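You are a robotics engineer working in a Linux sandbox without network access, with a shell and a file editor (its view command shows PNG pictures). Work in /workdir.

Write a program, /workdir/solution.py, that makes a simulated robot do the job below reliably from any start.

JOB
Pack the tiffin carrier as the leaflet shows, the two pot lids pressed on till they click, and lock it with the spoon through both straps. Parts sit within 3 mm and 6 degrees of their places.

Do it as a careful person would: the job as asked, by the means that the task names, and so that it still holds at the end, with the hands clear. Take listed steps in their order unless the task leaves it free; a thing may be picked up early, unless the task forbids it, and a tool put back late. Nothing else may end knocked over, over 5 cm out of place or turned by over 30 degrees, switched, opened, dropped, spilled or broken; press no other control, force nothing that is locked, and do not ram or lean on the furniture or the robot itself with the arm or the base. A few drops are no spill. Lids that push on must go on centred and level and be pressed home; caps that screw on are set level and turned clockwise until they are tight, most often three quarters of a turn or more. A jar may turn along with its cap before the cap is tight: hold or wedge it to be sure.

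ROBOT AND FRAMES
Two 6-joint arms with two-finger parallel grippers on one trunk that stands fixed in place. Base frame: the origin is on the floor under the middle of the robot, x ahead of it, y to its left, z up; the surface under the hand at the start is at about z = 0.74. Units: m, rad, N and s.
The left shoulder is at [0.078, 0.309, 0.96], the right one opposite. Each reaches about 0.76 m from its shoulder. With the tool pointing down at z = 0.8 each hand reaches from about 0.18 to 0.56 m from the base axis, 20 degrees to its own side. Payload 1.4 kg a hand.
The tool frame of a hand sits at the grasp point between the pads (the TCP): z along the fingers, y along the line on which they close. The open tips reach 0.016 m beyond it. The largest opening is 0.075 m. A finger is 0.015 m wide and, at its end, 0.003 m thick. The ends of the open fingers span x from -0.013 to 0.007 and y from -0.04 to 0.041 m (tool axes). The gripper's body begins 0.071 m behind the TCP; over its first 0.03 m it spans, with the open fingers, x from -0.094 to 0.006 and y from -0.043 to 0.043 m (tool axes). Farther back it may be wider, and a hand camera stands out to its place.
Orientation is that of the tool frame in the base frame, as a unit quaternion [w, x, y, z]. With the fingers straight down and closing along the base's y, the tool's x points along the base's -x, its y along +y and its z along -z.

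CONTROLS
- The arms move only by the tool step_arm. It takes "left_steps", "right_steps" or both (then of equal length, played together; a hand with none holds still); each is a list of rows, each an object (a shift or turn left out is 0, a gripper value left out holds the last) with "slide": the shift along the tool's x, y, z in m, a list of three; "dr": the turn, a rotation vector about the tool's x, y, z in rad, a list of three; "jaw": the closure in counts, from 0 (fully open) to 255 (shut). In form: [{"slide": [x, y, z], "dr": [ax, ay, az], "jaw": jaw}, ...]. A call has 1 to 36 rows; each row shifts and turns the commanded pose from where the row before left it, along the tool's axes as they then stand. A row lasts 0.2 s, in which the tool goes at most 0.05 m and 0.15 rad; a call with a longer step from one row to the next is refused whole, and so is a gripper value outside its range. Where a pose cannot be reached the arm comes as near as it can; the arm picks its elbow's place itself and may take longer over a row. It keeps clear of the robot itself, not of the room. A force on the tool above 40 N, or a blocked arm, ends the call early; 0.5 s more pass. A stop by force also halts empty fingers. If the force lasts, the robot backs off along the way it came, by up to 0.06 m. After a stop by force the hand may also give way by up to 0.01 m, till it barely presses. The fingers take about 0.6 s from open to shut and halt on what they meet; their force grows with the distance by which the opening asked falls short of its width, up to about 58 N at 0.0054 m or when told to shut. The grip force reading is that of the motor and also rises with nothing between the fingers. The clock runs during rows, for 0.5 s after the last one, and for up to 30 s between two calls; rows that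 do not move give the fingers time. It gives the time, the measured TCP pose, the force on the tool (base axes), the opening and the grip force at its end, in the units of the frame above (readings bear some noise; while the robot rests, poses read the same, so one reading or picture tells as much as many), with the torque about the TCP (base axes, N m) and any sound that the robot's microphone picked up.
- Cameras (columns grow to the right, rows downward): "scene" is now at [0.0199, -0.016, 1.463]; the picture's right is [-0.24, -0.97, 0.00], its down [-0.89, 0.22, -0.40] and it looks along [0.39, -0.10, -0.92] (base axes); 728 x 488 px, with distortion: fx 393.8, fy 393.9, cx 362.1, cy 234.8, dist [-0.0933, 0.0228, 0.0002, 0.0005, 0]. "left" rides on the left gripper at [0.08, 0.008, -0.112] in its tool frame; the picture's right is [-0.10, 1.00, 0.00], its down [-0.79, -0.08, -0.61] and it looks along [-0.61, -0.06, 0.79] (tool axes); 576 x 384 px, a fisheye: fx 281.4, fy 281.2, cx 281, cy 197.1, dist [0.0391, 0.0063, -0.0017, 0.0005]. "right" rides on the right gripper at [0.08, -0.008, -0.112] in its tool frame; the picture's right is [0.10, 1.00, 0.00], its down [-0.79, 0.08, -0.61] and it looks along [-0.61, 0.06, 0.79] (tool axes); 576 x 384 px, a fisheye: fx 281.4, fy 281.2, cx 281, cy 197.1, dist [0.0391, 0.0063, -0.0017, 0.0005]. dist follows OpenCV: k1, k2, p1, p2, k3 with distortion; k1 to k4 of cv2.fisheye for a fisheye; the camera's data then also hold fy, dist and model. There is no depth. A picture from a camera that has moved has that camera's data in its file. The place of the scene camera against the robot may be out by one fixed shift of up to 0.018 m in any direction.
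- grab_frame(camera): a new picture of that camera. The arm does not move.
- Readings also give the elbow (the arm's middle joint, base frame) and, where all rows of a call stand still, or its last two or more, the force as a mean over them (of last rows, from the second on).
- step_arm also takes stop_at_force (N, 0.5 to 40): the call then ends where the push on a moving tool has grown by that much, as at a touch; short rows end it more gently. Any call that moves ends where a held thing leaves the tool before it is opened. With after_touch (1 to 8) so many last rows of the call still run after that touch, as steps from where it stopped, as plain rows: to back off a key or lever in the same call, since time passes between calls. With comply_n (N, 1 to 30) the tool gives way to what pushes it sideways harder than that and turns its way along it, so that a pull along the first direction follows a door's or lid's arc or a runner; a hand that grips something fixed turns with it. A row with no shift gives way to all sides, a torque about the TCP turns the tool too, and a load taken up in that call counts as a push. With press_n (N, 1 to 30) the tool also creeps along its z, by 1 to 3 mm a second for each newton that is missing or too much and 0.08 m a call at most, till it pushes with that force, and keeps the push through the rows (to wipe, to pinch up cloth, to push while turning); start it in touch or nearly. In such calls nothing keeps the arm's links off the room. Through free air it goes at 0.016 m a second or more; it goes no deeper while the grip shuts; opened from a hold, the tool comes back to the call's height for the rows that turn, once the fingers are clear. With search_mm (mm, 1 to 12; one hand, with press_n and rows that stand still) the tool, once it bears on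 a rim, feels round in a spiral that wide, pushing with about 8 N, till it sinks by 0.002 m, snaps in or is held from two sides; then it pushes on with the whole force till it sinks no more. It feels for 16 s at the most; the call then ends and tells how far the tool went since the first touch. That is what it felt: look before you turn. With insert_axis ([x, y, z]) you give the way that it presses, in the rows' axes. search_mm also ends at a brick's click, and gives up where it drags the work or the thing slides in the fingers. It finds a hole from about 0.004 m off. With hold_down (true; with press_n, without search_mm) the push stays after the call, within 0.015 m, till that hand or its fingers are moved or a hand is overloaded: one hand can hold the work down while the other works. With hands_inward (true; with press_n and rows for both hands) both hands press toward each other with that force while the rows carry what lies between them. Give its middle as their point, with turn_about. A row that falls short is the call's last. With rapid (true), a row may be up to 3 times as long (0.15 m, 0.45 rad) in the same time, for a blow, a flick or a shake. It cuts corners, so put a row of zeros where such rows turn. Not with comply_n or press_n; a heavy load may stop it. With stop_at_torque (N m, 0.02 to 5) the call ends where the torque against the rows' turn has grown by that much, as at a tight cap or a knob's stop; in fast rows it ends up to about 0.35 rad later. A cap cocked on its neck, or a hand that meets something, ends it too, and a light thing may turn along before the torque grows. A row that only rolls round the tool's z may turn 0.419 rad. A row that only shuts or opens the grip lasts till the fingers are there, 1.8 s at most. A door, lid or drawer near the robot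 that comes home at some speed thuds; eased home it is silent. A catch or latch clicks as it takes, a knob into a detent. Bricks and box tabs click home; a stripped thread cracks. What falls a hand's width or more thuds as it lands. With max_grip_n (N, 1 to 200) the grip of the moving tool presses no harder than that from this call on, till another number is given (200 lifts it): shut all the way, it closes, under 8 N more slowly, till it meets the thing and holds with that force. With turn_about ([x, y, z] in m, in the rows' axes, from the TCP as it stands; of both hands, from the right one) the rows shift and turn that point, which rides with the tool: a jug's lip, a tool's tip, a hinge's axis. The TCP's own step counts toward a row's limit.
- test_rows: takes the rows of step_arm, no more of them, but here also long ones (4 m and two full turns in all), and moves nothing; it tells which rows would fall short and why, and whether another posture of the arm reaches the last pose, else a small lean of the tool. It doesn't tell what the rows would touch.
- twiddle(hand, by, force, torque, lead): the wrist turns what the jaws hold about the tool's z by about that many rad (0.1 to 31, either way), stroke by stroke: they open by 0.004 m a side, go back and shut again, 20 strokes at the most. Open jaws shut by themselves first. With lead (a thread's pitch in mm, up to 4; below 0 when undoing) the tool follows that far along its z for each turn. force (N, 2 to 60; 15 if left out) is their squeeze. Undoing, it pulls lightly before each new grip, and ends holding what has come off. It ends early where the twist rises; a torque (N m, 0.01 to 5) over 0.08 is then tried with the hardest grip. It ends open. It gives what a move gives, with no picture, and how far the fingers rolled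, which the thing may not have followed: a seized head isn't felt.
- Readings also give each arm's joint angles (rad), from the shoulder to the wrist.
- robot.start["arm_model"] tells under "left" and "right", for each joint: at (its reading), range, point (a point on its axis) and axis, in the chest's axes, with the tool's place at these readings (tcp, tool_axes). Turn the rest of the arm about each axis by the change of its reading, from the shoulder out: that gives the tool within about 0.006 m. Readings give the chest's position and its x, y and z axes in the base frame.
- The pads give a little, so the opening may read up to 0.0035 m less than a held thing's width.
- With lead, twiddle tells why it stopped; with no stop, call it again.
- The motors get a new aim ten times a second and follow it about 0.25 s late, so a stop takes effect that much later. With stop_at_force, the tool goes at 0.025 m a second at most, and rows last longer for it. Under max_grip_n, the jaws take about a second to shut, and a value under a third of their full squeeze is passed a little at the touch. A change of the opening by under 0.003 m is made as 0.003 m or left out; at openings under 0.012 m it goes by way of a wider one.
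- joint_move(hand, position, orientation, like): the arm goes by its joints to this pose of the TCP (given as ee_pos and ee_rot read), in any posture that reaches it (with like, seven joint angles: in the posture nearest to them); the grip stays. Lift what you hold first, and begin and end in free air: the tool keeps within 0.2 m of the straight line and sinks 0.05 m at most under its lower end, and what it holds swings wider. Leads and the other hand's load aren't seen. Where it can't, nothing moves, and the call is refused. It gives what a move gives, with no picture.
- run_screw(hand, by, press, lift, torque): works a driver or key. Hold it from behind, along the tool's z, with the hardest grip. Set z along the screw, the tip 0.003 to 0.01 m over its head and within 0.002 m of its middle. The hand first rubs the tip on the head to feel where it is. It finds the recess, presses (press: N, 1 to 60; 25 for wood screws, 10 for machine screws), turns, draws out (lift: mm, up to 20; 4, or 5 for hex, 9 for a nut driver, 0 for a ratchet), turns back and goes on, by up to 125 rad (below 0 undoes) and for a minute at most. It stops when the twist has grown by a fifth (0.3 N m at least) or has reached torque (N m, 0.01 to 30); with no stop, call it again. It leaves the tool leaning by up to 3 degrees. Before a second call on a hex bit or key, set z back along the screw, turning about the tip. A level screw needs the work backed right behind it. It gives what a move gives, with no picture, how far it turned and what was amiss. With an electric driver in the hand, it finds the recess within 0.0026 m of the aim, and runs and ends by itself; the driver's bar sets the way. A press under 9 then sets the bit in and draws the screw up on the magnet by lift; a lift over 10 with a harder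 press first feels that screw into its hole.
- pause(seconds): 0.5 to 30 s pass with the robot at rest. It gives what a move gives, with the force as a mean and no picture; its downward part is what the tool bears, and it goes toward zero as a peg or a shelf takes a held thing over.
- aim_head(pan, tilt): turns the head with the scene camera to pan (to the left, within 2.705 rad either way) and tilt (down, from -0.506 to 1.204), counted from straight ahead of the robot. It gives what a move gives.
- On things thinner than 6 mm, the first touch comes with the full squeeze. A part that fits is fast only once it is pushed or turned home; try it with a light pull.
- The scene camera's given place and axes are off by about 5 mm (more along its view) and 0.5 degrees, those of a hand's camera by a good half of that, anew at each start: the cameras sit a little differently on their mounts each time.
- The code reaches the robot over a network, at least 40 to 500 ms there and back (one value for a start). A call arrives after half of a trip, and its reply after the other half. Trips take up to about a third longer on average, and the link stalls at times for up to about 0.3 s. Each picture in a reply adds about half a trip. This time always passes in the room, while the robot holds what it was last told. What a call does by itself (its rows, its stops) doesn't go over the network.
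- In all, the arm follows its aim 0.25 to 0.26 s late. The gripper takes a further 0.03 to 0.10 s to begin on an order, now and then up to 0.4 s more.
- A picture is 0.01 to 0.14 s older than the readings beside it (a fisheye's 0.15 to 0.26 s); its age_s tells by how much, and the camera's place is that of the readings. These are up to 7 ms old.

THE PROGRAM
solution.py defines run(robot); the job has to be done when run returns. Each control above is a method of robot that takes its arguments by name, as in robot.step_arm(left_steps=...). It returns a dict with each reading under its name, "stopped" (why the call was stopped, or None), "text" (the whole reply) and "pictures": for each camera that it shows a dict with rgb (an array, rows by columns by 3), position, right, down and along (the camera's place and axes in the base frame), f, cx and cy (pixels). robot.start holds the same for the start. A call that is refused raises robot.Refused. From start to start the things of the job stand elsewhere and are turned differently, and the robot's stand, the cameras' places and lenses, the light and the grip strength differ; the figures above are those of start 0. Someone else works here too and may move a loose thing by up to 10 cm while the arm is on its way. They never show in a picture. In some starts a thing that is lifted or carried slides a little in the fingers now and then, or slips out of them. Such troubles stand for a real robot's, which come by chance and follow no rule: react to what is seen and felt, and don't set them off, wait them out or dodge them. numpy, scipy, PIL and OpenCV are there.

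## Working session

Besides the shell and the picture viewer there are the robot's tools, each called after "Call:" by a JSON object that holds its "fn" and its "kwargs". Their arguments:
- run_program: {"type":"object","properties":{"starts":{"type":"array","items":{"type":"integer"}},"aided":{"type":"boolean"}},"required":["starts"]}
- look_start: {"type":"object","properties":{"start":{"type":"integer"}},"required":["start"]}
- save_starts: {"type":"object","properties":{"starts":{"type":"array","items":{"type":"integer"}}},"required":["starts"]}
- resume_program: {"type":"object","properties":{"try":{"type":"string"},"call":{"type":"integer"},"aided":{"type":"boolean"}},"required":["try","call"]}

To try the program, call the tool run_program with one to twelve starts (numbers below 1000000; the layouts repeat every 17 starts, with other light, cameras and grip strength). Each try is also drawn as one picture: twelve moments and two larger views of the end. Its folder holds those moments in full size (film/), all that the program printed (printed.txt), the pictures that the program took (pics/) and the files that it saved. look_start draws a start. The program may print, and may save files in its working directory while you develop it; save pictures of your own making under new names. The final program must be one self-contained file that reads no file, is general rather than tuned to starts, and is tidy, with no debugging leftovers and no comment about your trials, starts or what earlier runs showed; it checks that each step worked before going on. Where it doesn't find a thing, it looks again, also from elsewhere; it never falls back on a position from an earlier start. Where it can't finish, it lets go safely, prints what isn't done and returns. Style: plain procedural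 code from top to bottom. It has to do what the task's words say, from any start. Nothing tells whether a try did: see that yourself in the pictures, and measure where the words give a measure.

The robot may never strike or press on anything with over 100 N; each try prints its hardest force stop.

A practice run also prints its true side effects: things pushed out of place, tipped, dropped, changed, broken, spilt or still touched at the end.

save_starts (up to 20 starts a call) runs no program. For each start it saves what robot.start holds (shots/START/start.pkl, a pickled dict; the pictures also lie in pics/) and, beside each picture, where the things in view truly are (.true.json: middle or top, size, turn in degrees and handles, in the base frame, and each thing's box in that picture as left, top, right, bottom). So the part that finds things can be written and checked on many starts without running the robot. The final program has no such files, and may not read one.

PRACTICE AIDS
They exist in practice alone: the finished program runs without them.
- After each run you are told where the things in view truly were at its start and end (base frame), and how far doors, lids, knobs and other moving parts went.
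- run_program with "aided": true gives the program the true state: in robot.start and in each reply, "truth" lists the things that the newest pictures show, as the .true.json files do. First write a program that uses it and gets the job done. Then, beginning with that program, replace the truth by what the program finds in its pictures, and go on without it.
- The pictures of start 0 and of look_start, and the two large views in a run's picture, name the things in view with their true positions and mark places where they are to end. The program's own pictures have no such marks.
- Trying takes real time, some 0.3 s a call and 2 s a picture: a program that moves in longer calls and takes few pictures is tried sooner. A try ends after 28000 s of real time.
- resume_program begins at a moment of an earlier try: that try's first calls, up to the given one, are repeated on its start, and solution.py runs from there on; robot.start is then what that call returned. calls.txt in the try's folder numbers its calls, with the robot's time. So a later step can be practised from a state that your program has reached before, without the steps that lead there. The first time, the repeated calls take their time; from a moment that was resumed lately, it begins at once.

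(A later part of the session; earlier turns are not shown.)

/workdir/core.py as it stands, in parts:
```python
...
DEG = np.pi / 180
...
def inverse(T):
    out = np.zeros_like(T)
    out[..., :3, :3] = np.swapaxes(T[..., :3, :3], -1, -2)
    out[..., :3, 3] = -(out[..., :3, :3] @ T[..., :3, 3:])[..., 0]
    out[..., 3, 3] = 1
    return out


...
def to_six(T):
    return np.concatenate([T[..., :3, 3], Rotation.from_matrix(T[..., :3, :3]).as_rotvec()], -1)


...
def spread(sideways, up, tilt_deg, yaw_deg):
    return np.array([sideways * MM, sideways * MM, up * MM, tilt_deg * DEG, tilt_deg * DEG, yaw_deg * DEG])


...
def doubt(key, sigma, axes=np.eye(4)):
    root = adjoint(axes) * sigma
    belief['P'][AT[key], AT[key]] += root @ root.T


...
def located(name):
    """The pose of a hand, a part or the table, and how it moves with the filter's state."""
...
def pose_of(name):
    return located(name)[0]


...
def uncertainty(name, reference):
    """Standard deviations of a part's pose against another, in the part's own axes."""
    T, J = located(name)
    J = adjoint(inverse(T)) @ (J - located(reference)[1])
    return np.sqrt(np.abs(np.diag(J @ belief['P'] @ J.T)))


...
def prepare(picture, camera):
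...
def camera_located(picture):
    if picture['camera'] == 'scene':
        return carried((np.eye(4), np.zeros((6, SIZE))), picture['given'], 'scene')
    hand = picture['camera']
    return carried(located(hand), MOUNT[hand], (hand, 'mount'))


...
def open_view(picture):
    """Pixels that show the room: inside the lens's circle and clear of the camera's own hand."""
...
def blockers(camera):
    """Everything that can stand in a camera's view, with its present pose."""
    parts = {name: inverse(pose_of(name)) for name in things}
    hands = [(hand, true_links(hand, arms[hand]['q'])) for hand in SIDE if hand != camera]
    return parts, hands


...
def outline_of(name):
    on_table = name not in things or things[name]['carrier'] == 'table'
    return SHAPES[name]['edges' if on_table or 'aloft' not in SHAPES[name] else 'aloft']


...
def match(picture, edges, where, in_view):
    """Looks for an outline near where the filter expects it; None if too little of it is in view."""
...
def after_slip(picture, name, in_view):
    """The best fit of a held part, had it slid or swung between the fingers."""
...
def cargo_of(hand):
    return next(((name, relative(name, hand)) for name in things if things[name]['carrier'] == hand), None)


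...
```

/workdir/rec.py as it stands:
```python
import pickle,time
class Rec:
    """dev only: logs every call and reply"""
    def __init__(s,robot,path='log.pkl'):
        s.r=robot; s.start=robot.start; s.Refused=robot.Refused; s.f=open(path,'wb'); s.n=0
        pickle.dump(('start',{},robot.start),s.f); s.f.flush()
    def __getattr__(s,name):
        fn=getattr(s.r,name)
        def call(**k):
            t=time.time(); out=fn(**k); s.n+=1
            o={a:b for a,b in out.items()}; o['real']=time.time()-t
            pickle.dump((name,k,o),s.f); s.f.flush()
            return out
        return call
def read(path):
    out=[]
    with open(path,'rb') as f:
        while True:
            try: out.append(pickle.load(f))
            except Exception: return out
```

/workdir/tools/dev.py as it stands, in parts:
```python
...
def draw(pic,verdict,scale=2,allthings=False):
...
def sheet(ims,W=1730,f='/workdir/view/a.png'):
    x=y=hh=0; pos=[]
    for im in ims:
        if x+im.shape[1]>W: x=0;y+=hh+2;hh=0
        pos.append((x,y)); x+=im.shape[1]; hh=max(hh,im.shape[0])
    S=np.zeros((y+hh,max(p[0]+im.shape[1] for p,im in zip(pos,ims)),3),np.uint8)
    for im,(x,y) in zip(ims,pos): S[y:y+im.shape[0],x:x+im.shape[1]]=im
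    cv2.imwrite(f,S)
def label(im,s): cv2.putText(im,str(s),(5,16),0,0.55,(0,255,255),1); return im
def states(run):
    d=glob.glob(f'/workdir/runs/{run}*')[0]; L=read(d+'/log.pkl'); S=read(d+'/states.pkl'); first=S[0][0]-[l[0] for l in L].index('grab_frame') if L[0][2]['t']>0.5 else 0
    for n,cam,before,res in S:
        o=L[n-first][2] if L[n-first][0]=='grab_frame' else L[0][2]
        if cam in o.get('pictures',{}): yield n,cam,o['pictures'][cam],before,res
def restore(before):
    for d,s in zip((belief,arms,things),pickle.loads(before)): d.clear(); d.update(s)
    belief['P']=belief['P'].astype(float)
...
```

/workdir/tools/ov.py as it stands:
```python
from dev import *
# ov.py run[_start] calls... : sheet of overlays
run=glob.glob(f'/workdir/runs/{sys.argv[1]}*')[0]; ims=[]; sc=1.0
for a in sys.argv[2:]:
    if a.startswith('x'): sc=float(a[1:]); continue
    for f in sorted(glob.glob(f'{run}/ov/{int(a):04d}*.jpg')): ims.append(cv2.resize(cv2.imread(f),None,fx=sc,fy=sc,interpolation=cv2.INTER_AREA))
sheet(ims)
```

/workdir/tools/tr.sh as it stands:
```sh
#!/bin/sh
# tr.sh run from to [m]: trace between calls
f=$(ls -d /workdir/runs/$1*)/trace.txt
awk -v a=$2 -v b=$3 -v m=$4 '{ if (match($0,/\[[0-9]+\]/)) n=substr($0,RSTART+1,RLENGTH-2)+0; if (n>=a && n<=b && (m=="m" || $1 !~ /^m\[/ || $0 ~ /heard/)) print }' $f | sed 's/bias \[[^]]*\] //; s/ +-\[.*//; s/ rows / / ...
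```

View /workdir/view/a.png

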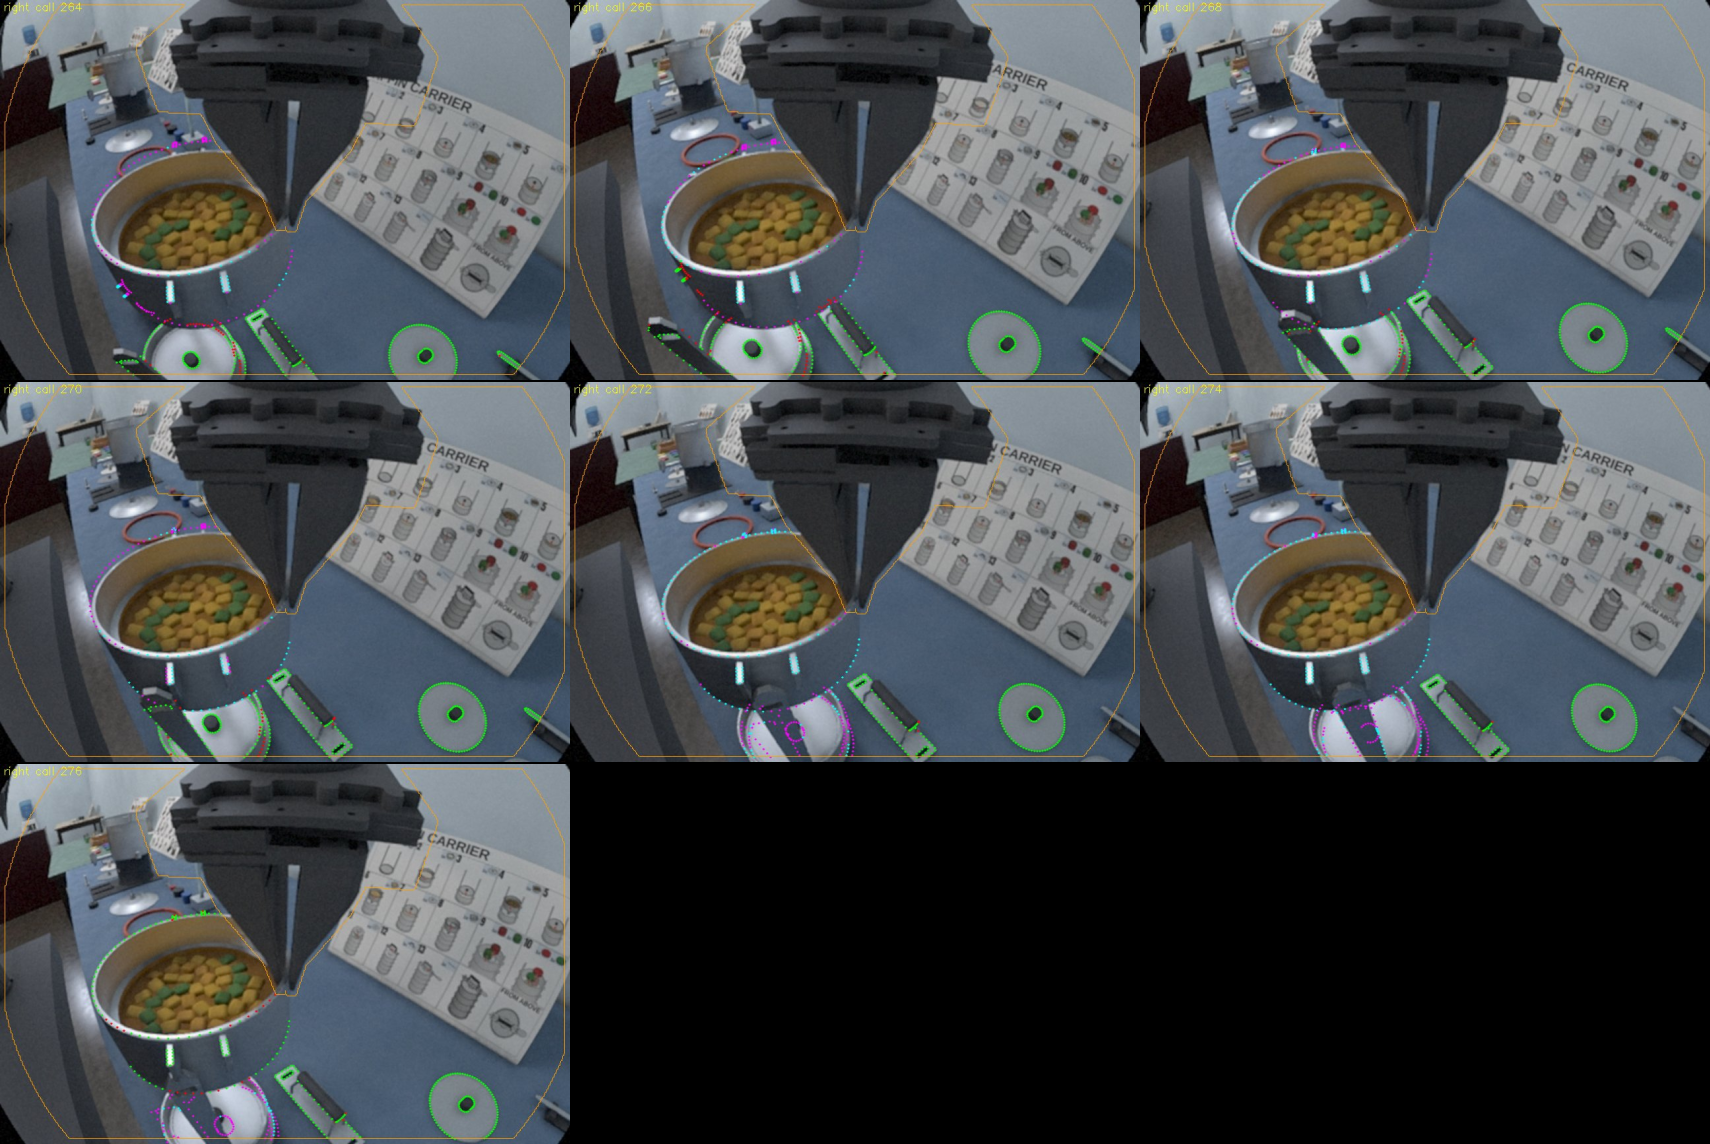

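```bash
cd /workdir/tools; cat > s15.py <<'E'
from dev import *
U=np.r_[[1e3]*3,[1/DEG]*3]
run=sys.argv[1]; calls=[int(a) for a in sys.argv[2:]]; ims=[]
for n,cam,pic,before,res in states(run):
    if n in calls:
        restore(before); p=prepare(pic,cam); p['clear']=open_view(p); name=cargo_of(cam)[0]
        iv=blockers(cam); fit=match(p,outline_of(name),located(name),iv); o=after_slip(p,name,iv)
        print(n,name,'fit',round(fit['found']),len(fit['edges']),round(fit['share'],2),round(fit['surprise']),'slip',round(o['found']),len(o['edges']),round(o['share'],2),to_six(inverse(pose_of(name))@o['place'])*U, 'unc',uncertainty(name,cam)*U)
        ims.append(label(draw(p,{name:o},1.5),f'{n} slip'))
        doubt(name,spread(4,4,4,6)); f=match(p,outline_of(name),located(name),iv)
        print('   wide',round(f['found']),len(f['edges']),round(f['share'],2),round(f['surprise']),to_six(inverse(pose_of(name))@camera_located(p)[0]@f['pose'])*U)
        ims.append(label(draw(p,{name:f},1.5),f'{n} wide'))
sheet(ims)
E
export OMP_NUM_THREADS=1; python s15.py 027_start70 262 264 266 268 270 272
```

```text
262 curry tier fit 102 126 0.87 0 slip 102 126 0.87 [ 0.56 -0.03  0.47 -0.24  0.09 -0.03] unc [1.69 1.64 1.67 2.07 2.06 1.58]
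   wide 102 126 0.87 0 [ 0.57 -0.01  0.5  -0.23  0.09 -0.03]
264 curry tier fit 41 125 0.34 22 slip 42 125 0.31 [-0.23  2.86  1.66  2.88  2.64  1.44] unc [0.78 0.66 0.72 0.52 0.51 0.51]
   wide 43 125 0.31 1 [-0.2   2.21  1.29  2.19  2.31  1.53]
266 curry tier fit 48 127 0.44 18 slip 41 124 0.28 [-3.75  0.92  6.64  1.08  7.17  1.81] unc [1.09 0.92 1.   0.72 0.71 0.71]
   wide 108 128 0.8 4 [ 3.87 -0.94 -5.82 -0.23 -3.59  2.61]
268 curry tier fit 71 128 0.48 26 slip 48 113 0.54 [  3.41  -0.01  -4.67   1.1   -7.1  -16.12] unc [1.32 1.12 1.21 0.88 0.87 0.87]
   wide 93 128 0.67 3 [ 3.58 -0.39 -5.29  0.29 -3.09  2.53]
270 curry tier fit 57 123 0.35 18 slip 49 110 0.61 [  4.04   0.26  -4.15   1.23  -7.1  -16.33] unc [1.52 1.29 1.39 1.01 1.   1.  ]
   wide 90 125 0.61 3 [ 3.53 -0.61 -5.64 -0.02 -3.28  2.45]
272 curry tier fit 106 129 0.8 38 slip 106 127 0.8 [ 3.56 -1.27 -6.21 -0.8  -3.69  2.21] unc [1.7  1.45 1.55 1.13 1.12 1.12]
   wide 105 129 0.79 4 [ 3.61 -1.26 -6.16 -0.78 -3.71  2.22]
```

```bash
cd /workdir/tools; ./tr.sh 027_start70 296 425 | grep -v "^ ==" | cut -c1-120 | head -110; python ov.py 027_start70 x0.66 311 315 319 321 331 371 375 391 395
```

```text
   p[296] right ricr:1.00/0 frae:0.92/0
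  left[296] curry tier @table 350,0: [0.3 -1.4 -0.0 -0.1 -0.2 -0.3]
   p[298] scene ricr:0.95/0 frae:0.97/0 inn1:0.57/0
===== curry tier right 0.2 lean 16 [-13.9  53.5  50.7] rice tier [276.4  -1.3]
   p[300] right ricr:0.89/1 frae:0.86/1 inn1:0.63/1 empr!:0.27/0
   p[302] right ricr:0.86/1 frae:0.79/0 inn1:0.65/1 char!:0.50/1 empr!:0.04/0
   p[304] right ricr:0.75/5 frae:0.72/0 inn1:0.55/0 char!:0.45/0 empr!:0.00/0
   p[306] right ricr:0.78/1 frae:0.72/1 inn1!:0.54/0 curr:0.75/3 char!:0.47/1 empr!:0.00/0
   p[309] right ricr:0.89/1 frae:0.78/1 curr:0.96/0 inn1:0.62/0 empr!:0.28/0
  in hand [ 0.8  0.5  1.8 -0.9 -0.2  0.5] 0.0033
   p[311] right curr:0.82/0 ricr:0.92/0 frae:0.80/1 inn1:0.75/1
  aligned[311] curry tier @frame 0,240: [-1.7 0.3 1.5 0.3 0.2 -0.3]
   p[313] right curr:0.85/0 ricr:0.82/0 frae:0.93/0 inn1:0.61/0
  step[313] curry tier @frame 0,200: [-1.2 0.5 0.2 0.1 0.5 0.1]
  aligned[313] curry tier @frame 0,200: [-1.2 0.5 0.2 0.1 0.5 0.1]
   p[315] right curr:0.91/0 ricr:0.88/0 frae!:0.82/1 inn1:0.86/1
  step[315] curry tier @frame 0,198: [-0.1 0.0 0.9 0.2 -0.1 -0.1]
  aligned[315] curry tier @frame 0,198: [-0.1 0.0 0.9 0.2 -0.1 -0.1]
   p[317] right curr:0.95/0 ricr:0.78/0 frae:0.91/1 inn1:0.72/0
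  step[317] curry tier @frame 0,198: [1.9 0.8 -0.4 0.0 -1.1 0.5]
   p[319] right curr:0.95/0 ricr:0.78/0 frae!:0.39/3 inn1:0.65/0
  aligned[319] curry tier @frame 0,198: [-1.8 0.2 -0.9 -0.1 -0.0 -0.0]
   SLIP curry tier 77 103 [-0.3 -1.5  1.5 -1.9  0.6  0.2]
   p[321] right curr:0.95/0 ricr:0.77/0 frae!:0.40/5 inn1:0.70/0
  step[321] curry tier @frame 0,180: [-1.6 1.7 12.7 2.0 0.4 -0.2]
   p[323] right curr:0.89/1 ricr:0.71/0 frae!:0.47/1 inn1:0.74/0 char!:0.30/0
  step[323] curry tier @frame 0,180: [-2.5 1.7 13.0 1.9 0.4 -0.3]
  BLOCKED[323] curry tier @frame 0,180: [-2.5 1.7 13.0 1.9 0.4 -0.3]
   p[325] right curr:0.93/8 ricr:0.73/0 frae:0.80/10 inn1:0.64/0 char!:0.79/1
   p[327] right curr:0.89/0 ricr:0.74/0 frae:0.59/2 inn1:0.63/0
  aligned[327] curry tier @frame 0,198: [0.6 0.5 0.9 0.3 0.8 1.0]
   p[329] right curr!:0.81/47 ricr:0.60/2 frae!:0.41/0 inn1:0.74/1
  step[329] curry tier @frame 1,180: [-3.4 1.2 10.0 0.4 2.2 0.1]
   SLIP curry tier 58 88 [-5.8 -1.4 -0.1 -1.6  6.6 -0.1]
   p[331] right curr:0.78/0 ricr:0.64/0 frae!:0.45/0 inn1:0.73/1
  step[331] curry tier @frame 1,180: [2.0 3.9 6.7 2.4 -4.9 -1.4]
  BLOCKED[331] curry tier @frame 1,180: [2.0 3.9 6.7 2.4 -4.9 -1.4]
   p[333] right curr:0.80/1 hane!:0.64/0 ricr:0.57/0 frae:0.63/3 inn1:0.77/1
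   p[336] right curr:0.77/0 hane!:0.21/1 ricr:0.65/1 frae!:0.45/5 inn1:0.88/0
Mishap: the carrier is being pushed.
   p[338] scene ricr:0.95/2 frae:0.91/1 curr:1.00/0 inn1:0.67/1
   p[340] right ricr!:0.29/1 curr:0.79/2
  aligned[340] curry tier @table 490,60: [0.7 1.0 0.9 0.2 0.0 -0.3]
   p[342] right curr:0.88/0 empr!:0.54/1
  step[342] curry tier @table 490,0: [1.6 0.5 0.7 0.0 -0.7 0.0]
   p[346] right ricr!:0.45/3
  left[346] curry tier @table 490,0: [1.8 0.7 0.9 -0.0 -0.4 0.3]
   p[348] right ricr!:0.47/1
  left[348] curry tier @table 490,0: [1.9 0.7 0.8 -0.0 -0.4 0.3]
   p[350] scene ricr:0.96/0 frae:0.94/0 inn1:0.62/0
===== curry tier right 0.2 lean 16 [24.7 49.4 50.7] rice tier [276.8  -1.1]
   p[352] right 
   p[354] right 
   p[356] right 
   p[358] right 
   p[361] right 
   p[364] right 
   p[366] right curr:0.90/7
   p[369] right curr:0.80/0
  in hand [-0.7  0.6 -1.1 -0.9 -0.7 -3. ] 0.004
   p[371] right curr:0.76/2 ricr:0.88/1 frae:1.00/1 inn1:0.66/1
  aligned[371] curry tier @frame 0,240: [-0.4 -2.2 1.5 -0.5 -0.3 0.1]
   p[373] right curr:0.81/1 ricr:0.73/0 frae:1.00/2 inn1!:0.54/0
  step[373] curry tier @frame 0,200: [1.1 0.2 0.6 0.6 0.2 -0.2]
  aligned[373] curry tier @frame 0,200: [1.1 0.2 0.6 0.6 0.2 -0.2]
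   p[375] right curr:0.85/0 ricr:0.96/0 frae:1.00/0 inn1!:0.42/0 empr!:0.52/0
  step[375] curry tier @frame 0,198: [-3.3 1.9 2.2 0.2 0.9 -0.2]
   p[379] right curr:0.83/0 ricr:0.96/0 frae:1.00/0 inn1!:0.37/0 char!:0.50/0
   p[383] right curr:0.83/0 ricr:0.96/0 frae:1.00/0 inn1!:0.37/0 char!:0.50/0
   p[387] right curr:0.85/0 ricr:0.92/0 frae:1.00/1 inn1!:0.39/0
   p[391] right curr:0.83/0 ricr:0.92/0 frae:1.00/2 inn1!:0.35/0 empr!:0.27/0
  aligned[391] curry tier @frame 0,198: [-2.5 0.4 0.2 -0.3 0.6 0.3]
   p[393] right curr:0.85/0 ricr:0.80/0 frae:1.00/1 inn1:0.74/0
  step[393] curry tier @frame 0,198: [4.2 0.9 -0.9 -0.4 -1.3 1.2]
   p[396] right curr:0.85/0 ricr:0.86/0 frae:0.93/1 inn1:0.76/1
  aligned[396] curry tier @frame 0,198: [0.2 0.2 -0.4 0.6 -0.4 -0.3]
   p[398] right curr:0.85/0 ricr:0.74/0 frae:1.00/1 inn1:0.73/1
  step[398] curry tier @frame 0,180: [1.0 -0.2 1.0 0.6 -0.7 -0.1]
  aligned[398] curry tier @frame 0,180: [1.0 -0.2 1.0 0.6 -0.7 -0.1]
   p[400] right ricr!:0.33/1 frae:0.87/1 curr:0.78/1
  step[400] curry tier @rice  0,54: [1.1 -0.9 0.7 -0.2 0.1 -0.1]
   p[402] right curr:0.75/0 ricr!:0.25/4 frae:0.83/1
  aligned[402] curry tier @rice  0,54: [0.6 0.1 0.7 -0.3 0.4 -0.6]
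   p[404] right ricr!:0.33/1 frae:0.88/2 curr:0.72/0
  step[404] curry tier @rice  0,45: [-1.1 0.2 0.6 -0.5 0.2 -1.2]
   p[408] right ricr!:0.21/3 frae:0.90/2 curr:0.82/0
  left[408] curry tier @rice  0,45: [-0.5 -0.2 0.6 -0.9 0.7 -1.2]
   p[410] right curr:0.84/0 ricr!:0.18/0 frae:1.00/2
  left[410] curry tier @rice  0,45: [-0.4 -0.2 0.7 -0.9 0.8 -1.2]
   p[411] scene curr:0.96/0 frae:0.93/1 ricr!:0.06/0
===== inner lid 2 right 1.0 lean 8 [ 1.3  0.  20.9] curry tier [276.1  -0.3]
   p[413] right curr:0.96/2 frae!:0.34/0 redt!:0.03/0
   p[415] right curr!:0.33/1 frae!:0.11/1
   p[417] right curr!:0.35/0 frae!:0.06/1
   p[419] right frae!:0.44/2
   p[421] right inn2:0.99/1 frae!:0.37/5
   p[424] right inn2:0.99/0 curr:0.93/1 frae!:0.27/0 redt!:0.01/0
```

View /workdir/view/a.png

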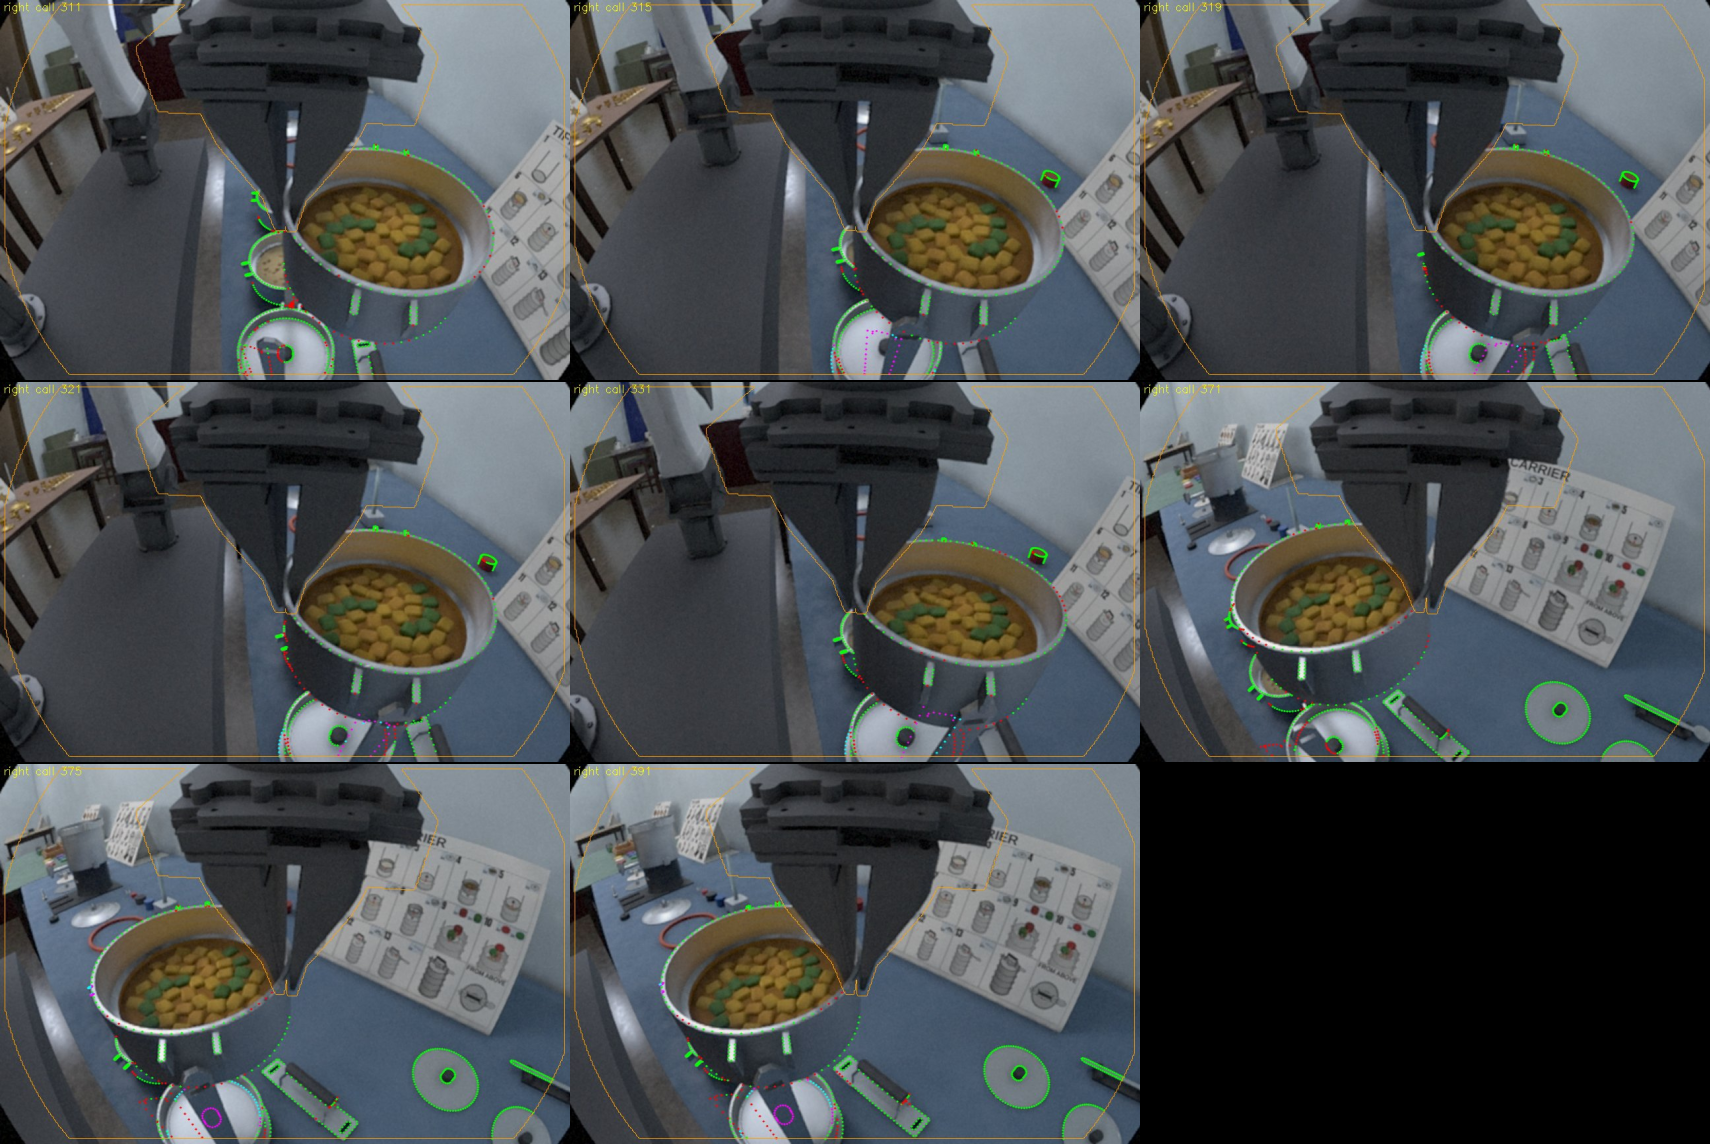

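```bash
cd /workdir/tools; grep -n "Mishap\|=====\|REENTER\|SLIP" ../runs/027_start83/trace.txt | cut -c1-130 | head -70; grep -i "left the\|thud" ../runs/027_start83/calls.txt | head
```

```text
27:===== frame right 0.4 lean 16 [ 60.5  -2.5 193.7] table [ 374.9 -125.5]
59:===== rice tier left 0.3 lean 16 [-20.2  51.4  50.7] table [460.  10.]
92:===== rice tier right 0.4 lean 16 [24.7 49.4 50.7] frame [ 372.6 -125.9]
151:===== inner lid 1 right 0.6 lean 8 [ 1.3  0.  20.9] rice tier [ 374. -126.]
190:===== curry tier left 0.3 lean 16 [24.7 49.4 50.7] table [460.  10.]
223:===== curry tier right 0.4 lean 16 [-24.7  49.4  50.7] rice tier [ 374.3 -125.9]
278:===== inner lid 2 right 0.5 lean 16 [-2.5  0.  20.7] curry tier [ 375.5 -125.7]
315:===== chapati tier right 0.2 lean 16 [-13.9  53.5  50.7] curry tier [ 375.3 -125.5]
365:===== inner lid 3 right 0.8 lean 8 [ 1.3  0.  20.9] chapati tier [ 374.7 -125.7]
406:===== empty tier left 0.2 lean 8 [-1.3 55.2 50.9] table [270.  90.]
417:Mishap: the left hand was stopped: stopped in row 4 (left hand): the held thing left the tool; the commanded pose is now the m
423:===== empty tier left 0.2 lean 8 [-1.3 55.2 50.9] table [270.  90.]
433:Mishap: the left hand was stopped: stopped in row 8 (left hand): the held thing left the tool; the commanded pose is now the m
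439:===== empty tier left 0.2 lean 8 [-1.3 55.2 50.9] table [270.  90.]
470:===== empty tier right 0.3 lean 16 [24.7 49.4 50.7] chapati tier [ 374.5 -125.3]
537:===== red pot left 0.3 lean 8 [-1.3  0.  30.9] table [290.  40.]
567:===== red pot right 0.8 lean 8 [ 1.3  0.  30.9] empty tier [ 390.8 -143.9]
629:===== green pot left 0.3 lean 8 [-1.3  0.  30.9] table [290.  40.]
642:Mishap: the left hand was stopped: stopped in row 11 (left hand): the held thing left the tool; the commanded pose is now the 
648:===== green pot left 0.3 lean 8 [-1.3  0.  30.9] table [290.  40.]
677:===== green pot right 1.0 lean 0 [ 0.  0. 31.] empty tier [ 356.8 -107.1]
773:Mishap: the green pot cannot be lined up.
803:===== green pot right 1.2 lean 8 [ 1.3  0.  30.9] empty tier [ 355.9 -107.1]
908:Mishap: the carrier is being pushed.
921:Mishap: the green pot cannot be lined up.
947:===== green pot right 1.0 lean 0 [ 0.  0. 31.] empty tier [ 352.7 -108.1]
1003:===== red lid right 1.4 lean 16 [ 2.5  0.  18.7] red pot [ 377.4 -154.3]
1089:Mishap: the red lid cannot be lined up.
1102:Mishap: the red lid cannot be lined up.
1129:===== red lid right 1.0 lean 0 [ 0.  0. 19.] red pot [ 377.2 -156.2]
1269:Mishap: the red lid cannot be lined up.
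1302:===== red lid right 1.0 lean 0 [ 0.  0. 19.] red pot [ 377.5 -155.9]
1400:Mishap: the red lid cannot be lined up.
1429:===== red lid right 1.0 lean 0 [ 0.  0. 19.] red pot [ 377.7 -155.8]
1480:===== green lid right 1.2 lean 0 [ 0.  0. 19.] green pot [ 350.8 -111.5]
1687:Mishap: the green lid cannot be lined up.
1715:===== green lid right 1.1 lean 0 [ 0.  0. 19.] green pot [ 349.9 -110.5]
1752:Mishap: the right hand does not get to the green lid.
1757:===== green lid right 1.1 lean 0 [ 0.  0. 19.] green pot [ 349.8 -110.5]
1794:Mishap: the right hand does not get to the green lid.
```

```bash
cd /workdir/tools; ./tr.sh 027_start83 296 325 m | cut -c1-130; ./tr.sh 027_start83 525 610 m | cut -c1-130
```

```text
   p[296] right char:0.84/0 inn3:0.79/2 frae:1.00/2
  left[296] inner lid 3 @chapa 0,28: [-1.3 -0.2 -1.1 0.1 -0.5 -0.0]
 == checkpoint errand at call 296
   p[297] scene char:0.98/3 frae:0.92/1 inn3!:0.25/0
===== empty tier left 0.2 lean 8 [-1.3 55.2 50.9] table [270.  90.]
   m[298] t=579 w1019 c89 r 31 miss [4 6 6 -13 -0 -2] w 75.0 F [1.0 -0.4 1.4]
   m[299] t=585 w1025 c89 l 26 miss [-0 -1 2 2 -4 4] w 19.2 F [-0.7 0.1 0.3]
   p[300] left 
   m[301] t=588 w1030 c89 l 9 miss [-3 4 -1 -7 3 -3] w 19.2 F [1.2 -0.8 1.6]
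   p[302] left empr:0.97/8
   m[303] t=590 w1034 c89 l 9 miss [1 1 2 -2 -0 -4] w 19.2 F [-0.5 -0.4 0.9]
   p[304] left 
   m[305] t=592 w1038 c89 l 3 miss [1 1 3 -8 -0 -2] w 3.5 F [0.2 0.0 3.1]
   p[306] left empr:1.00/2
   m[307] t=594 w1043 c89 l 6 miss [3 -4 3 0 1 -0] w 3.5 F [0.0 0.4 -3.5]
Mishap: the left hand was stopped: stopped in row 4 (left hand): the held thing left the tool; the commanded pose is now the measu
   m[310] t=597 w1046 c89 l 3 miss [0 71 64 -134 -0 0] w 15.9 F [1.1 0.9 0.3]
   m[311] t=600 w1049 c89 l 11 miss [-0 -2 2 -1 0 0] w 15.9 F [0.0 0.5 -1.2]
   m[312] t=606 w1055 c89 l 26 miss [3 -6 6 5 6 0] w 74.8 F [1.3 0.1 -1.1]
 == checkpoint errand at call 312
   p[313] scene char:0.91/1 frae:0.94/1 inn3:0.59/4
===== empty tier left 0.2 lean 8 [-1.3 55.2 50.9] table [270.  90.]
   m[314] t=613 w1065 c91 l 26 miss [-2 2 3 -4 -4 4] w 19.2 F [-0.1 0.4 0.9]
   p[315] left 
   m[316] t=615 w1069 c91 l 9 miss [-0 3 -4 4 2 1] w 19.2 F [0.6 0.5 1.4]
   p[317] left 
   m[318] t=618 w1073 c91 l 9 miss [-3 2 -2 -1 -5 -5] w 19.2 F [0.0 0.2 1.3]
   p[319] left 
   m[320] t=619 w1076 c91 l 3 miss [-1 2 -1 -3 -3 -7] w 3.4 F [0.5 -0.4 1.6]
   p[321] left empr:1.00/3
   m[322] t=621 w1081 c91 l 6 miss [1 -3 3 -3 2 1] w 3.4 F [-0.2 0.8 -2.6]
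Mishap: the left hand was stopped: stopped in row 8 (left hand): the held thing left the tool; the commanded pose is now the measu
   m[325] t=625 w1086 c91 l 3 miss [-1 13 19 -26 1 -1] w 15.9 F [1.7 -1.0 0.2]
   m[525] t=980 w1538 c138 r 3 miss [9 -2 7 -6 -6 3] w 49.4 F [0.9 2.7 -0.3]
   m[526] t=981 w1538 c138 r 3 miss [9 -10 12 -4 -7 3] w 49.4 F [1.2 2.8 -0.9]
   p[527] right frae:1.00/1
   m[528] t=982 w1540 c138 r 3 miss [10 0 9 8 -7 -0] w 49.4 F [-2.2 -2.6 1.0]
   m[529] t=983 w1540 c138 r 3 miss [10 -4 13 -5 -5 4] w 49.4 F [-1.1 -2.5 -0.6]
   m[530] t=984 w1541 c138 r 3 miss [9 -1 7 0 -6 -0] w 49.4 F [-0.7 -0.4 -0.7]
   p[531] right frae:0.99/2
   m[532] t=986 w1543 c138 r 3 miss [7 -0 7 -7 -6 4] w 49.4 F [0.5 1.7 -0.9]
   m[533] t=987 w1543 c138 r 3 miss [8 -9 17 -12 -5 -1] w 49.4 F [2.0 3.5 -1.9]
   m[534] t=988 w1544 c138 r 3 miss [7 -7 17 -6 -5 -0] w 49.4 F [-0.8 -3.3 1.2]
   p[535] right frae:0.95/1
   m[536] t=989 w1545 c138 r 3 miss [6 1 13 1 -5 -3] w 49.4 F [-2.0 -3.2 1.1]
   m[537] t=991 w1546 c138 r 3 miss [7 -1 11 -3 -5 4] w 49.4 F [-2.5 -3.2 -0.6]
   m[538] t=992 w1546 c138 r 3 miss [5 -0 8 -2 -5 1] w 49.4 F [-1.0 -0.6 0.4]
   m[539] t=994 w1547 c138 r 8 miss [6 -3 17 -11 -7 0] w 49.4 F [-0.4 -0.6 0.8]
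   p[540] right frae:0.96/3 gret!:0.43/1
   m[541] t=995 w1549 c138 r 3 miss [7 -1 7 3 -5 1] w 49.4 F [0.5 0.5 -1.1]
   m[542] t=996 w1550 c138 r 3 miss [7 -0 6 -11 -5 -0] w 49.4 F [0.5 1.7 -0.4]
   m[543] t=998 w1550 c138 r 3 miss [6 0 9 -4 -5 0] w 49.4 F [1.0 0.5 -1.8]
   p[544] right frae:0.99/1
   m[545] t=999 w1552 c139 r 3 miss [7 -0 8 -3 -4 0] w 49.4 F [0.9 1.0 -0.7]
   m[546] t=1000 w1552 c139 r 3 miss [7 0 8 -3 -4 -0] w 49.4 F [0.6 1.1 -1.0]
   m[547] t=1001 w1553 c139 r 3 miss [7 -0 8 -3 -4 0] w 49.4 F [0.1 0.1 0.3]
   p[548] right frae:1.00/0
   m[549] t=1003 w1554 c139 r 3 miss [7 -1 8 -2 -4 -0] w 49.4 F [0.6 0.9 -0.6]
   m[550] t=1004 w1555 c139 r 3 miss [6 1 5 12 -4 2] w 49.4 F [-0.7 -2.0 -0.4]
   m[551] t=1005 w1555 c139 r 3 miss [6 -1 7 -8 -5 3] w 49.4 F [-0.3 -0.1 0.6]
   p[552] right frae:1.00/1
   m[553] t=1006 w1557 c139 r 3 miss [6 0 5 7 -4 1] w 49.4 F [-0.6 -0.4 0.0]
   m[554] t=1007 w1557 c139 r 3 miss [6 -1 6 -13 -5 2] w 49.4 F [-0.3 0.5 -0.2]
   m[555] t=1008 w1558 c139 r 3 miss [7 -1 8 -6 -5 0] w 49.4 F [1.1 2.0 -0.5]
   m[556] t=1010 w1559 c139 r 3 miss [7 0 7 6 -4 0] w 38.8 F [-1.1 -1.0 -1.0]
   p[557] right frae:0.98/2 gret:0.49/4
   m[558] t=1012 w1562 c139 r 6 miss [6 -5 7 4 -4 2] w 38.8 F [0.4 0.1 -1.4]
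   m[559] t=1015 w1564 c139 r 10 miss [6 -10 15 2 -1 2] w 38.8 F [-0.1 0.1 -1.0]
   p[560] right frae:0.95/0 gret:0.47/0
   m[561] t=1021 w1570 c139 r 25 miss [-3 -4 24 -8 -7 -8] w 38.8 F [2.2 1.6 0.1]
  in hand [ 3.3 -0.4  0.5 -1.  -0.8 -0.4] 0.0388
   p[562] right empr:0.98/8 frae:0.96/3 redt:0.68/1 gret:0.57/0
   m[563] t=1022 w1572 c139 r 3 miss [-3 0 19 -0 -9 -11] w 38.8 F [-0.6 -0.3 -0.9]
   m[564] t=1023 w1572 c139 r 3 miss [-3 0 19 1 -9 -3] w 38.8 F [-0.6 -0.6 -2.2]
   m[565] t=1024 w1573 c139 r 3 miss [-3 0 20 -0 -10 -3] w 38.8 F [-0.4 -0.3 -1.3]
   p[566] right empr:0.94/5 frae:0.97/3 gret:0.56/1 redt:0.61/0
   m[567] t=1026 w1575 c139 r 3 miss [-5 0 16 -1 -7 -9] w 38.8 F [-1.4 -1.7 -1.7]
   m[568] t=1027 w1576 c139 r 3 miss [1 -0 13 -0 -7 -4] w 38.8 F [-1.1 -1.0 -1.4]
   m[569] t=1028 w1577 c139 r 3 miss [0 -0 12 -0 -5 0] w 38.8 F [-1.1 -0.9 -1.1]
   p[570] right empr:1.00/3 frae:0.97/2 gret:0.59/0 redt:0.80/0
   m[571] t=1030 w1579 c140 r 3 miss [1 -1 13 -1 -4 -5] w 38.8 F [-1.2 -1.1 -1.3]
   m[572] t=1031 w1580 c140 r 3 miss [-0 0 10 -0 -5 -2] w 38.8 F [-1.7 -0.8 -2.7]
   p[573] right empr:0.97/3 frae:0.97/3 gret:0.60/0 redt:0.72/0
  aligned[573] green pot @empty 0,68: [2.4 -1.6 -2.2 -0.4 -0.7 0.0]
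   m[574] t=1034 w1583 c140 r 12 miss [4 0 21 -9 -4 4] w 38.8 F [1.3 -1.0 0.6]
   p[575] right empr:0.95/2 frae:0.94/0 redt:0.63/4 gret:0.90/1
  step[575] green pot @empty 0,20: [3.4 -2.7 -5.0 -0.8 -0.2 0.0]
   m[576] t=1035 w1585 c140 r 3 miss [4 -2 14 -3 -6 -3] w 38.8 F [1.5 1.2 -0.2]
   m[577] t=1036 w1586 c140 r 3 miss [4 -1 5 -0 -4 4] w 38.8 F [2.5 1.0 -1.9]
   m[578] t=1038 w1587 c140 r 3 miss [5 1 7 -1 -4 -0] w 38.8 F [1.7 0.0 0.5]
   p[579] right empr:1.00/1 frae:0.95/0 redt:0.60/2 gret:0.80/0
   m[580] t=1039 w1590 c140 r 3 miss [4 -2 7 -1 -3 -7] w 38.8 F [2.4 1.4 -0.8]
   m[581] t=1040 w1591 c140 r 3 miss [1 -1 7 -0 -5 -1] w 38.8 F [1.8 1.1 0.6]
   m[582] t=1041 w1592 c140 r 3 miss [4 -4 10 -1 -4 5] w 38.8 F [3.3 1.8 -0.4]
   p[583] right empr:0.95/0 frae:1.00/2 redt:0.50/2 gret:0.98/1
   m[584] t=1043 w1594 c140 r 3 miss [2 2 5 0 -2 -0] w 38.8 F [2.4 0.6 -0.3]
   m[585] t=1044 w1595 c140 r 3 miss [3 -2 8 -1 -5 -4] w 38.8 F [2.4 1.9 0.2]
   m[586] t=1045 w1596 c140 r 3 miss [2 1 6 -0 -7 0] w 38.8 F [2.6 1.3 0.1]
   p[587] right empr:1.00/1 frae:1.00/1 redt:0.42/0 gret:0.98/0
   m[588] t=1046 w1598 c140 r 3 miss [0 3 5 1 -7 -4] w 38.8 F [3.0 1.0 -0.7]
   m[589] t=1048 w1600 c140 r 3 miss [2 -3 9 -5 -2 -2] w 38.8 F [2.4 1.2 0.1]
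   m[590] t=1049 w1602 c140 r 3 miss [2 -1 5 -8 1 1] w 38.8 F [3.6 -0.3 1.2]
   p[591] right empr:0.97/1 frae:0.99/1 redt:0.52/0 gret:1.00/1
  aligned[591] green pot @empty 0,20: [-0.7 -0.1 -0.5 0.3 0.6 0.0]
 == checkpoint green_pot_hover at call 591
   m[592] t=1050 w1605 c140 r 4 miss [1 -19 6 -20 -0 -8] w 38.8 F [0.6 -1.2 4.7]
   p[593] right empr:0.97/1 frae:0.96/0 redt:0.58/0 gret:1.00/0
  step[593] green pot @empty 0,9: [-5.0 1.4 5.0 -0.0 0.6 -0.0]
   m[594] t=1052 w1608 c140 r 4 miss [-1 -23 1 -12 -4 9] w 38.8 F [1.5 -1.1 5.7]
   p[595] right empr:1.00/0 frae:0.98/0 redt:0.62/0 gret:0.92/0
  step[595] green pot @empty 0,9: [-5.1 0.2 4.9 0.0 1.0 0.0]
  BLOCKED[595] green pot @empty 0,9: [-5.1 0.2 4.9 0.0 1.0 0.0]
   m[596] t=1054 w1612 c141 r 6 miss [2 -3 18 -25 -0 1] w 38.8 F [4.4 1.8 0.2]
   p[597] right empr:0.97/1 frae:0.97/1 redt:0.50/0 gret:1.00/0
   m[598] t=1055 w1616 c141 r 3 miss [2 2 4 -28 4 -3] w 38.8 F [3.3 1.8 -0.6]
   m[599] t=1056 w1617 c141 r 3 miss [1 -6 8 -35 2 -1] w 38.8 F [4.7 -0.9 1.7]
   m[600] t=1057 w1619 c141 r 3 miss [-1 1 0 -31 -4 -6] w 38.8 F [4.9 0.6 0.9]
   p[601] right empr:0.95/3 frae:1.00/1 redt:0.70/0 gret:1.00/0
   m[602] t=1059 w1622 c141 r 3 miss [0 -2 1 -36 -3 -9] w 38.8 F [5.1 0.3 2.6]
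   m[603] t=1060 w1624 c141 r 3 miss [1 -5 5 -43 2 -6] w 38.8 F [4.7 0.5 2.6]
   m[604] t=1061 w1626 c141 r 3 miss [3 1 -0 -36 0 -2] w 38.8 F [3.5 1.3 -0.1]
   p[605] right empr:0.97/1 frae:0.97/1 redt:0.73/0 gret:0.98/1
Mishap: the green pot cannot be lined up.
   m[606] t=1065 w1632 c141 r 15 miss [2 -11 33 -10 -7 -1] w 38.8 F [-0.4 0.4 -2.0]
   p[607] scene empr:0.80/0 frae:0.89/1 gret!:0.44/0
   m[608] t=1075 w1643 c143 r 36 miss [5 3 25 -12 -14 -11] w 38.8 F [2.0 0.1 -0.5]
   p[609] right empr!:0.27/3 frae:0.94/2 gret:0.44/1
   m[610] t=1076 w1646 c143 r 3 miss [5 1 26 -4 -3 1] w 38.8 F [-1.7 -0.3 -0.6]
```

```bash
cd /workdir/tools; grep -h "Mishap" ../runs/027_*/trace.txt | cut -c1-260 | sort | uniq -c | sort -rn | head -40; for s in 72 80 84 70; do echo $s; grep -n "Mishap" ../runs/027_start$s/trace.txt | cut -c1-100; done; ./tr.sh 027_start83 340 400 m | grep " r " | cut -c1-100 | head -20
```

```text
     32 Mishap: the red lid is not where it was.
     18 Mishap: no hand can take the spoon to its place.
     14 Mishap: no free way for the right hand.
     10 Mishap: the green pot is not where it was.
      5 Mishap: the carrier is being pushed.
      4 Mishap: the right hand was stopped: out of reach.
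      4 Mishap: the red lid cannot be lined up.
      2 Mishap: the right hand was stopped: stopped in row 7 (right hand): the held thing left the tool; the commanded pose is now the measured one.
      2 Mishap: the right hand was stopped: stopped in row 4 (right hand): the held thing left the tool; the commanded pose is now the measured one.
      2 Mishap: the right hand does not get to the green lid.
      2 Mishap: the handle does not sit right.
      2 Mishap: the green pot cannot be lined up.
      1 Mishap: the spoon does not go in.
      1 Mishap: the right hand does not get to the red lid.
      1 Mishap: the red lid does not go in.
      1 Mishap: the left hand was stopped: stopped in row 8 (left hand): the held thing left the tool; the commanded pose is now the measured one.
      1 Mishap: the left hand was stopped: stopped in row 4 (left hand): the held thing left the tool; the commanded pose is now the measured one.
      1 Mishap: the left hand was stopped: stopped in row 11 (left hand): the held thing left the tool; the commanded pose is now the measured one.
      1 Mishap: the left hand was stopped: stopped in row 10 (left hand): the held thing left the tool; the commanded pose is now the measured one.
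      1 Mishap: the inner lid 1 is not where it was.
      1 Mishap: the green lid cannot be lined up.
      1 Mishap: the empty tier is not where it was.
      1 Mishap: the curry tier is not where it was.
      1 Mishap: the curry tier cannot be lined up.
      1 Mishap: no free way for the left hand.
72
99:Mishap: the left hand was stopped: stopped in row 10 (left hand): the held thing left the tool; t
501:Mishap: the empty tier is not where it was.
80
128:Mishap: the right hand was stopped: stopped in row 7 (right hand): the held thing left the tool;
140:Mishap: the inner lid 1 is not where it was.
458:Mishap: the right hand was stopped: stopped in row 4 (right hand): the held thing left the tool;
607:Mishap: the green pot is not where it was.
620:Mishap: the green pot is not where it was.
633:Mishap: the green pot is not where it was.
646:Mishap: the green pot is not where it was.
659:Mishap: the green pot is not where it was.
672:Mishap: the green pot is not where it was.
685:Mishap: the green pot is not where it was.
698:Mishap: the green pot is not where it was.
711:Mishap: the green pot is not where it was.
724:Mishap: the green pot is not where it was.
84
166:Mishap: the right hand was stopped: stopped in row 4 (right hand): the held thing left the tool;
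70
361:Mishap: the curry tier cannot be lined up.
438:Mishap: the carrier is being pushed.
845:Mishap: the carrier is being pushed.
953:Mishap: the carrier is being pushed.
1070:Mishap: the carrier is being pushed.
1529:Mishap: the red lid does not go in.
1685:Mishap: the right hand was stopped: stopped in row 7 (right hand): the held thing left the tool
1820:Mishap: the handle does not sit right.
1853:Mishap: no hand can take the spoon to its place.
1858:Mishap: no hand can take the spoon to its place.
1861:Mishap: no hand can take the spoon to its place.
1864:Mishap: no hand can take the spoon to its place.
1867:Mishap: no hand can take the spoon to its place.
   m[354] t=683 w1173 c94 r 37 miss [12 -8 18 -13 -9 9] w 19.1 F [-0.2 -0.4 1.2]
   m[356] t=685 w1178 c94 r 8 miss [8 -7 14 -8 -13 6] w 19.1 F [0.8 0.1 1.3]
   m[358] t=686 w1181 c94 r 3 miss [6 -0 4 -7 -7 4] w 19.1 F [-0.6 0.4 -0.3]
   m[359] t=688 w1183 c94 r 3 miss [3 -0 2 1 -3 2] w 19.1 F [0.2 0.8 0.5]
   m[361] t=690 w1186 c94 r 8 miss [3 -7 21 -12 1 0] w 19.1 F [-0.3 0.3 0.8]
   m[363] t=691 w1190 c95 r 3 miss [4 -1 5 -5 -0 2] w 19.1 F [-1.2 -2.0 -0.7]
   m[364] t=692 w1191 c95 r 3 miss [4 -1 3 0 1 0] w 19.1 F [-0.5 -0.2 0.4]
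   m[365] t=693 w1192 c95 r 3 miss [3 -0 0 -3 -2 2] w 19.1 F [0.7 1.8 -0.7]
   m[367] t=695 w1194 c95 r 3 miss [4 0 5 -6 0 3] w 19.1 F [0.4 1.3 0.3]
   m[368] t=696 w1196 c95 r 3 miss [2 1 -0 9 -4 -3] w 19.1 F [-0.2 -0.5 -1.0]
   m[369] t=697 w1197 c95 r 3 miss [2 -1 1 -4 -5 0] w 19.1 F [-0.3 1.8 -0.3]
   m[371] t=698 w1200 c95 r 3 miss [1 0 9 -3 1 1] w 19.1 F [0.9 1.9 -0.3]
   m[372] t=700 w1201 c95 r 3 miss [0 -0 9 8 -2 0] w 19.1 F [-0.1 -0.5 -1.8]
   m[373] t=701 w1202 c95 r 3 miss [2 0 2 -9 -2 -0] w 19.1 F [-0.4 -0.8 0.0]
   m[375] t=702 w1206 c95 r 3 miss [3 -0 3 -17 0 -0] w 3.6 F [1.5 1.3 1.0]
   m[377] t=704 w1213 c95 r 6 miss [1 -7 3 4 -2 0] w 3.6 F [0.6 -0.4 -2.4]
   m[378] t=707 w1217 c95 r 11 miss [-2 -4 -1 7 -1 1] w 3.6 F [0.9 0.4 -2.8]
   m[380] t=714 w1229 c95 r 30 miss [-5 -6 13 -8 -7 -6] w 3.6 F [4.2 0.7 1.1]
   m[382] t=717 w1236 c95 r 12 miss [-0 -3 4 -1 -2 -6] w 3.6 F [1.7 0.0 -0.8]
   m[384] t=720 w1242 c96 r 10 miss [-4 -2 5 -1 -3 -0] w 3.6 F [3.3 0.9 1.1]
```

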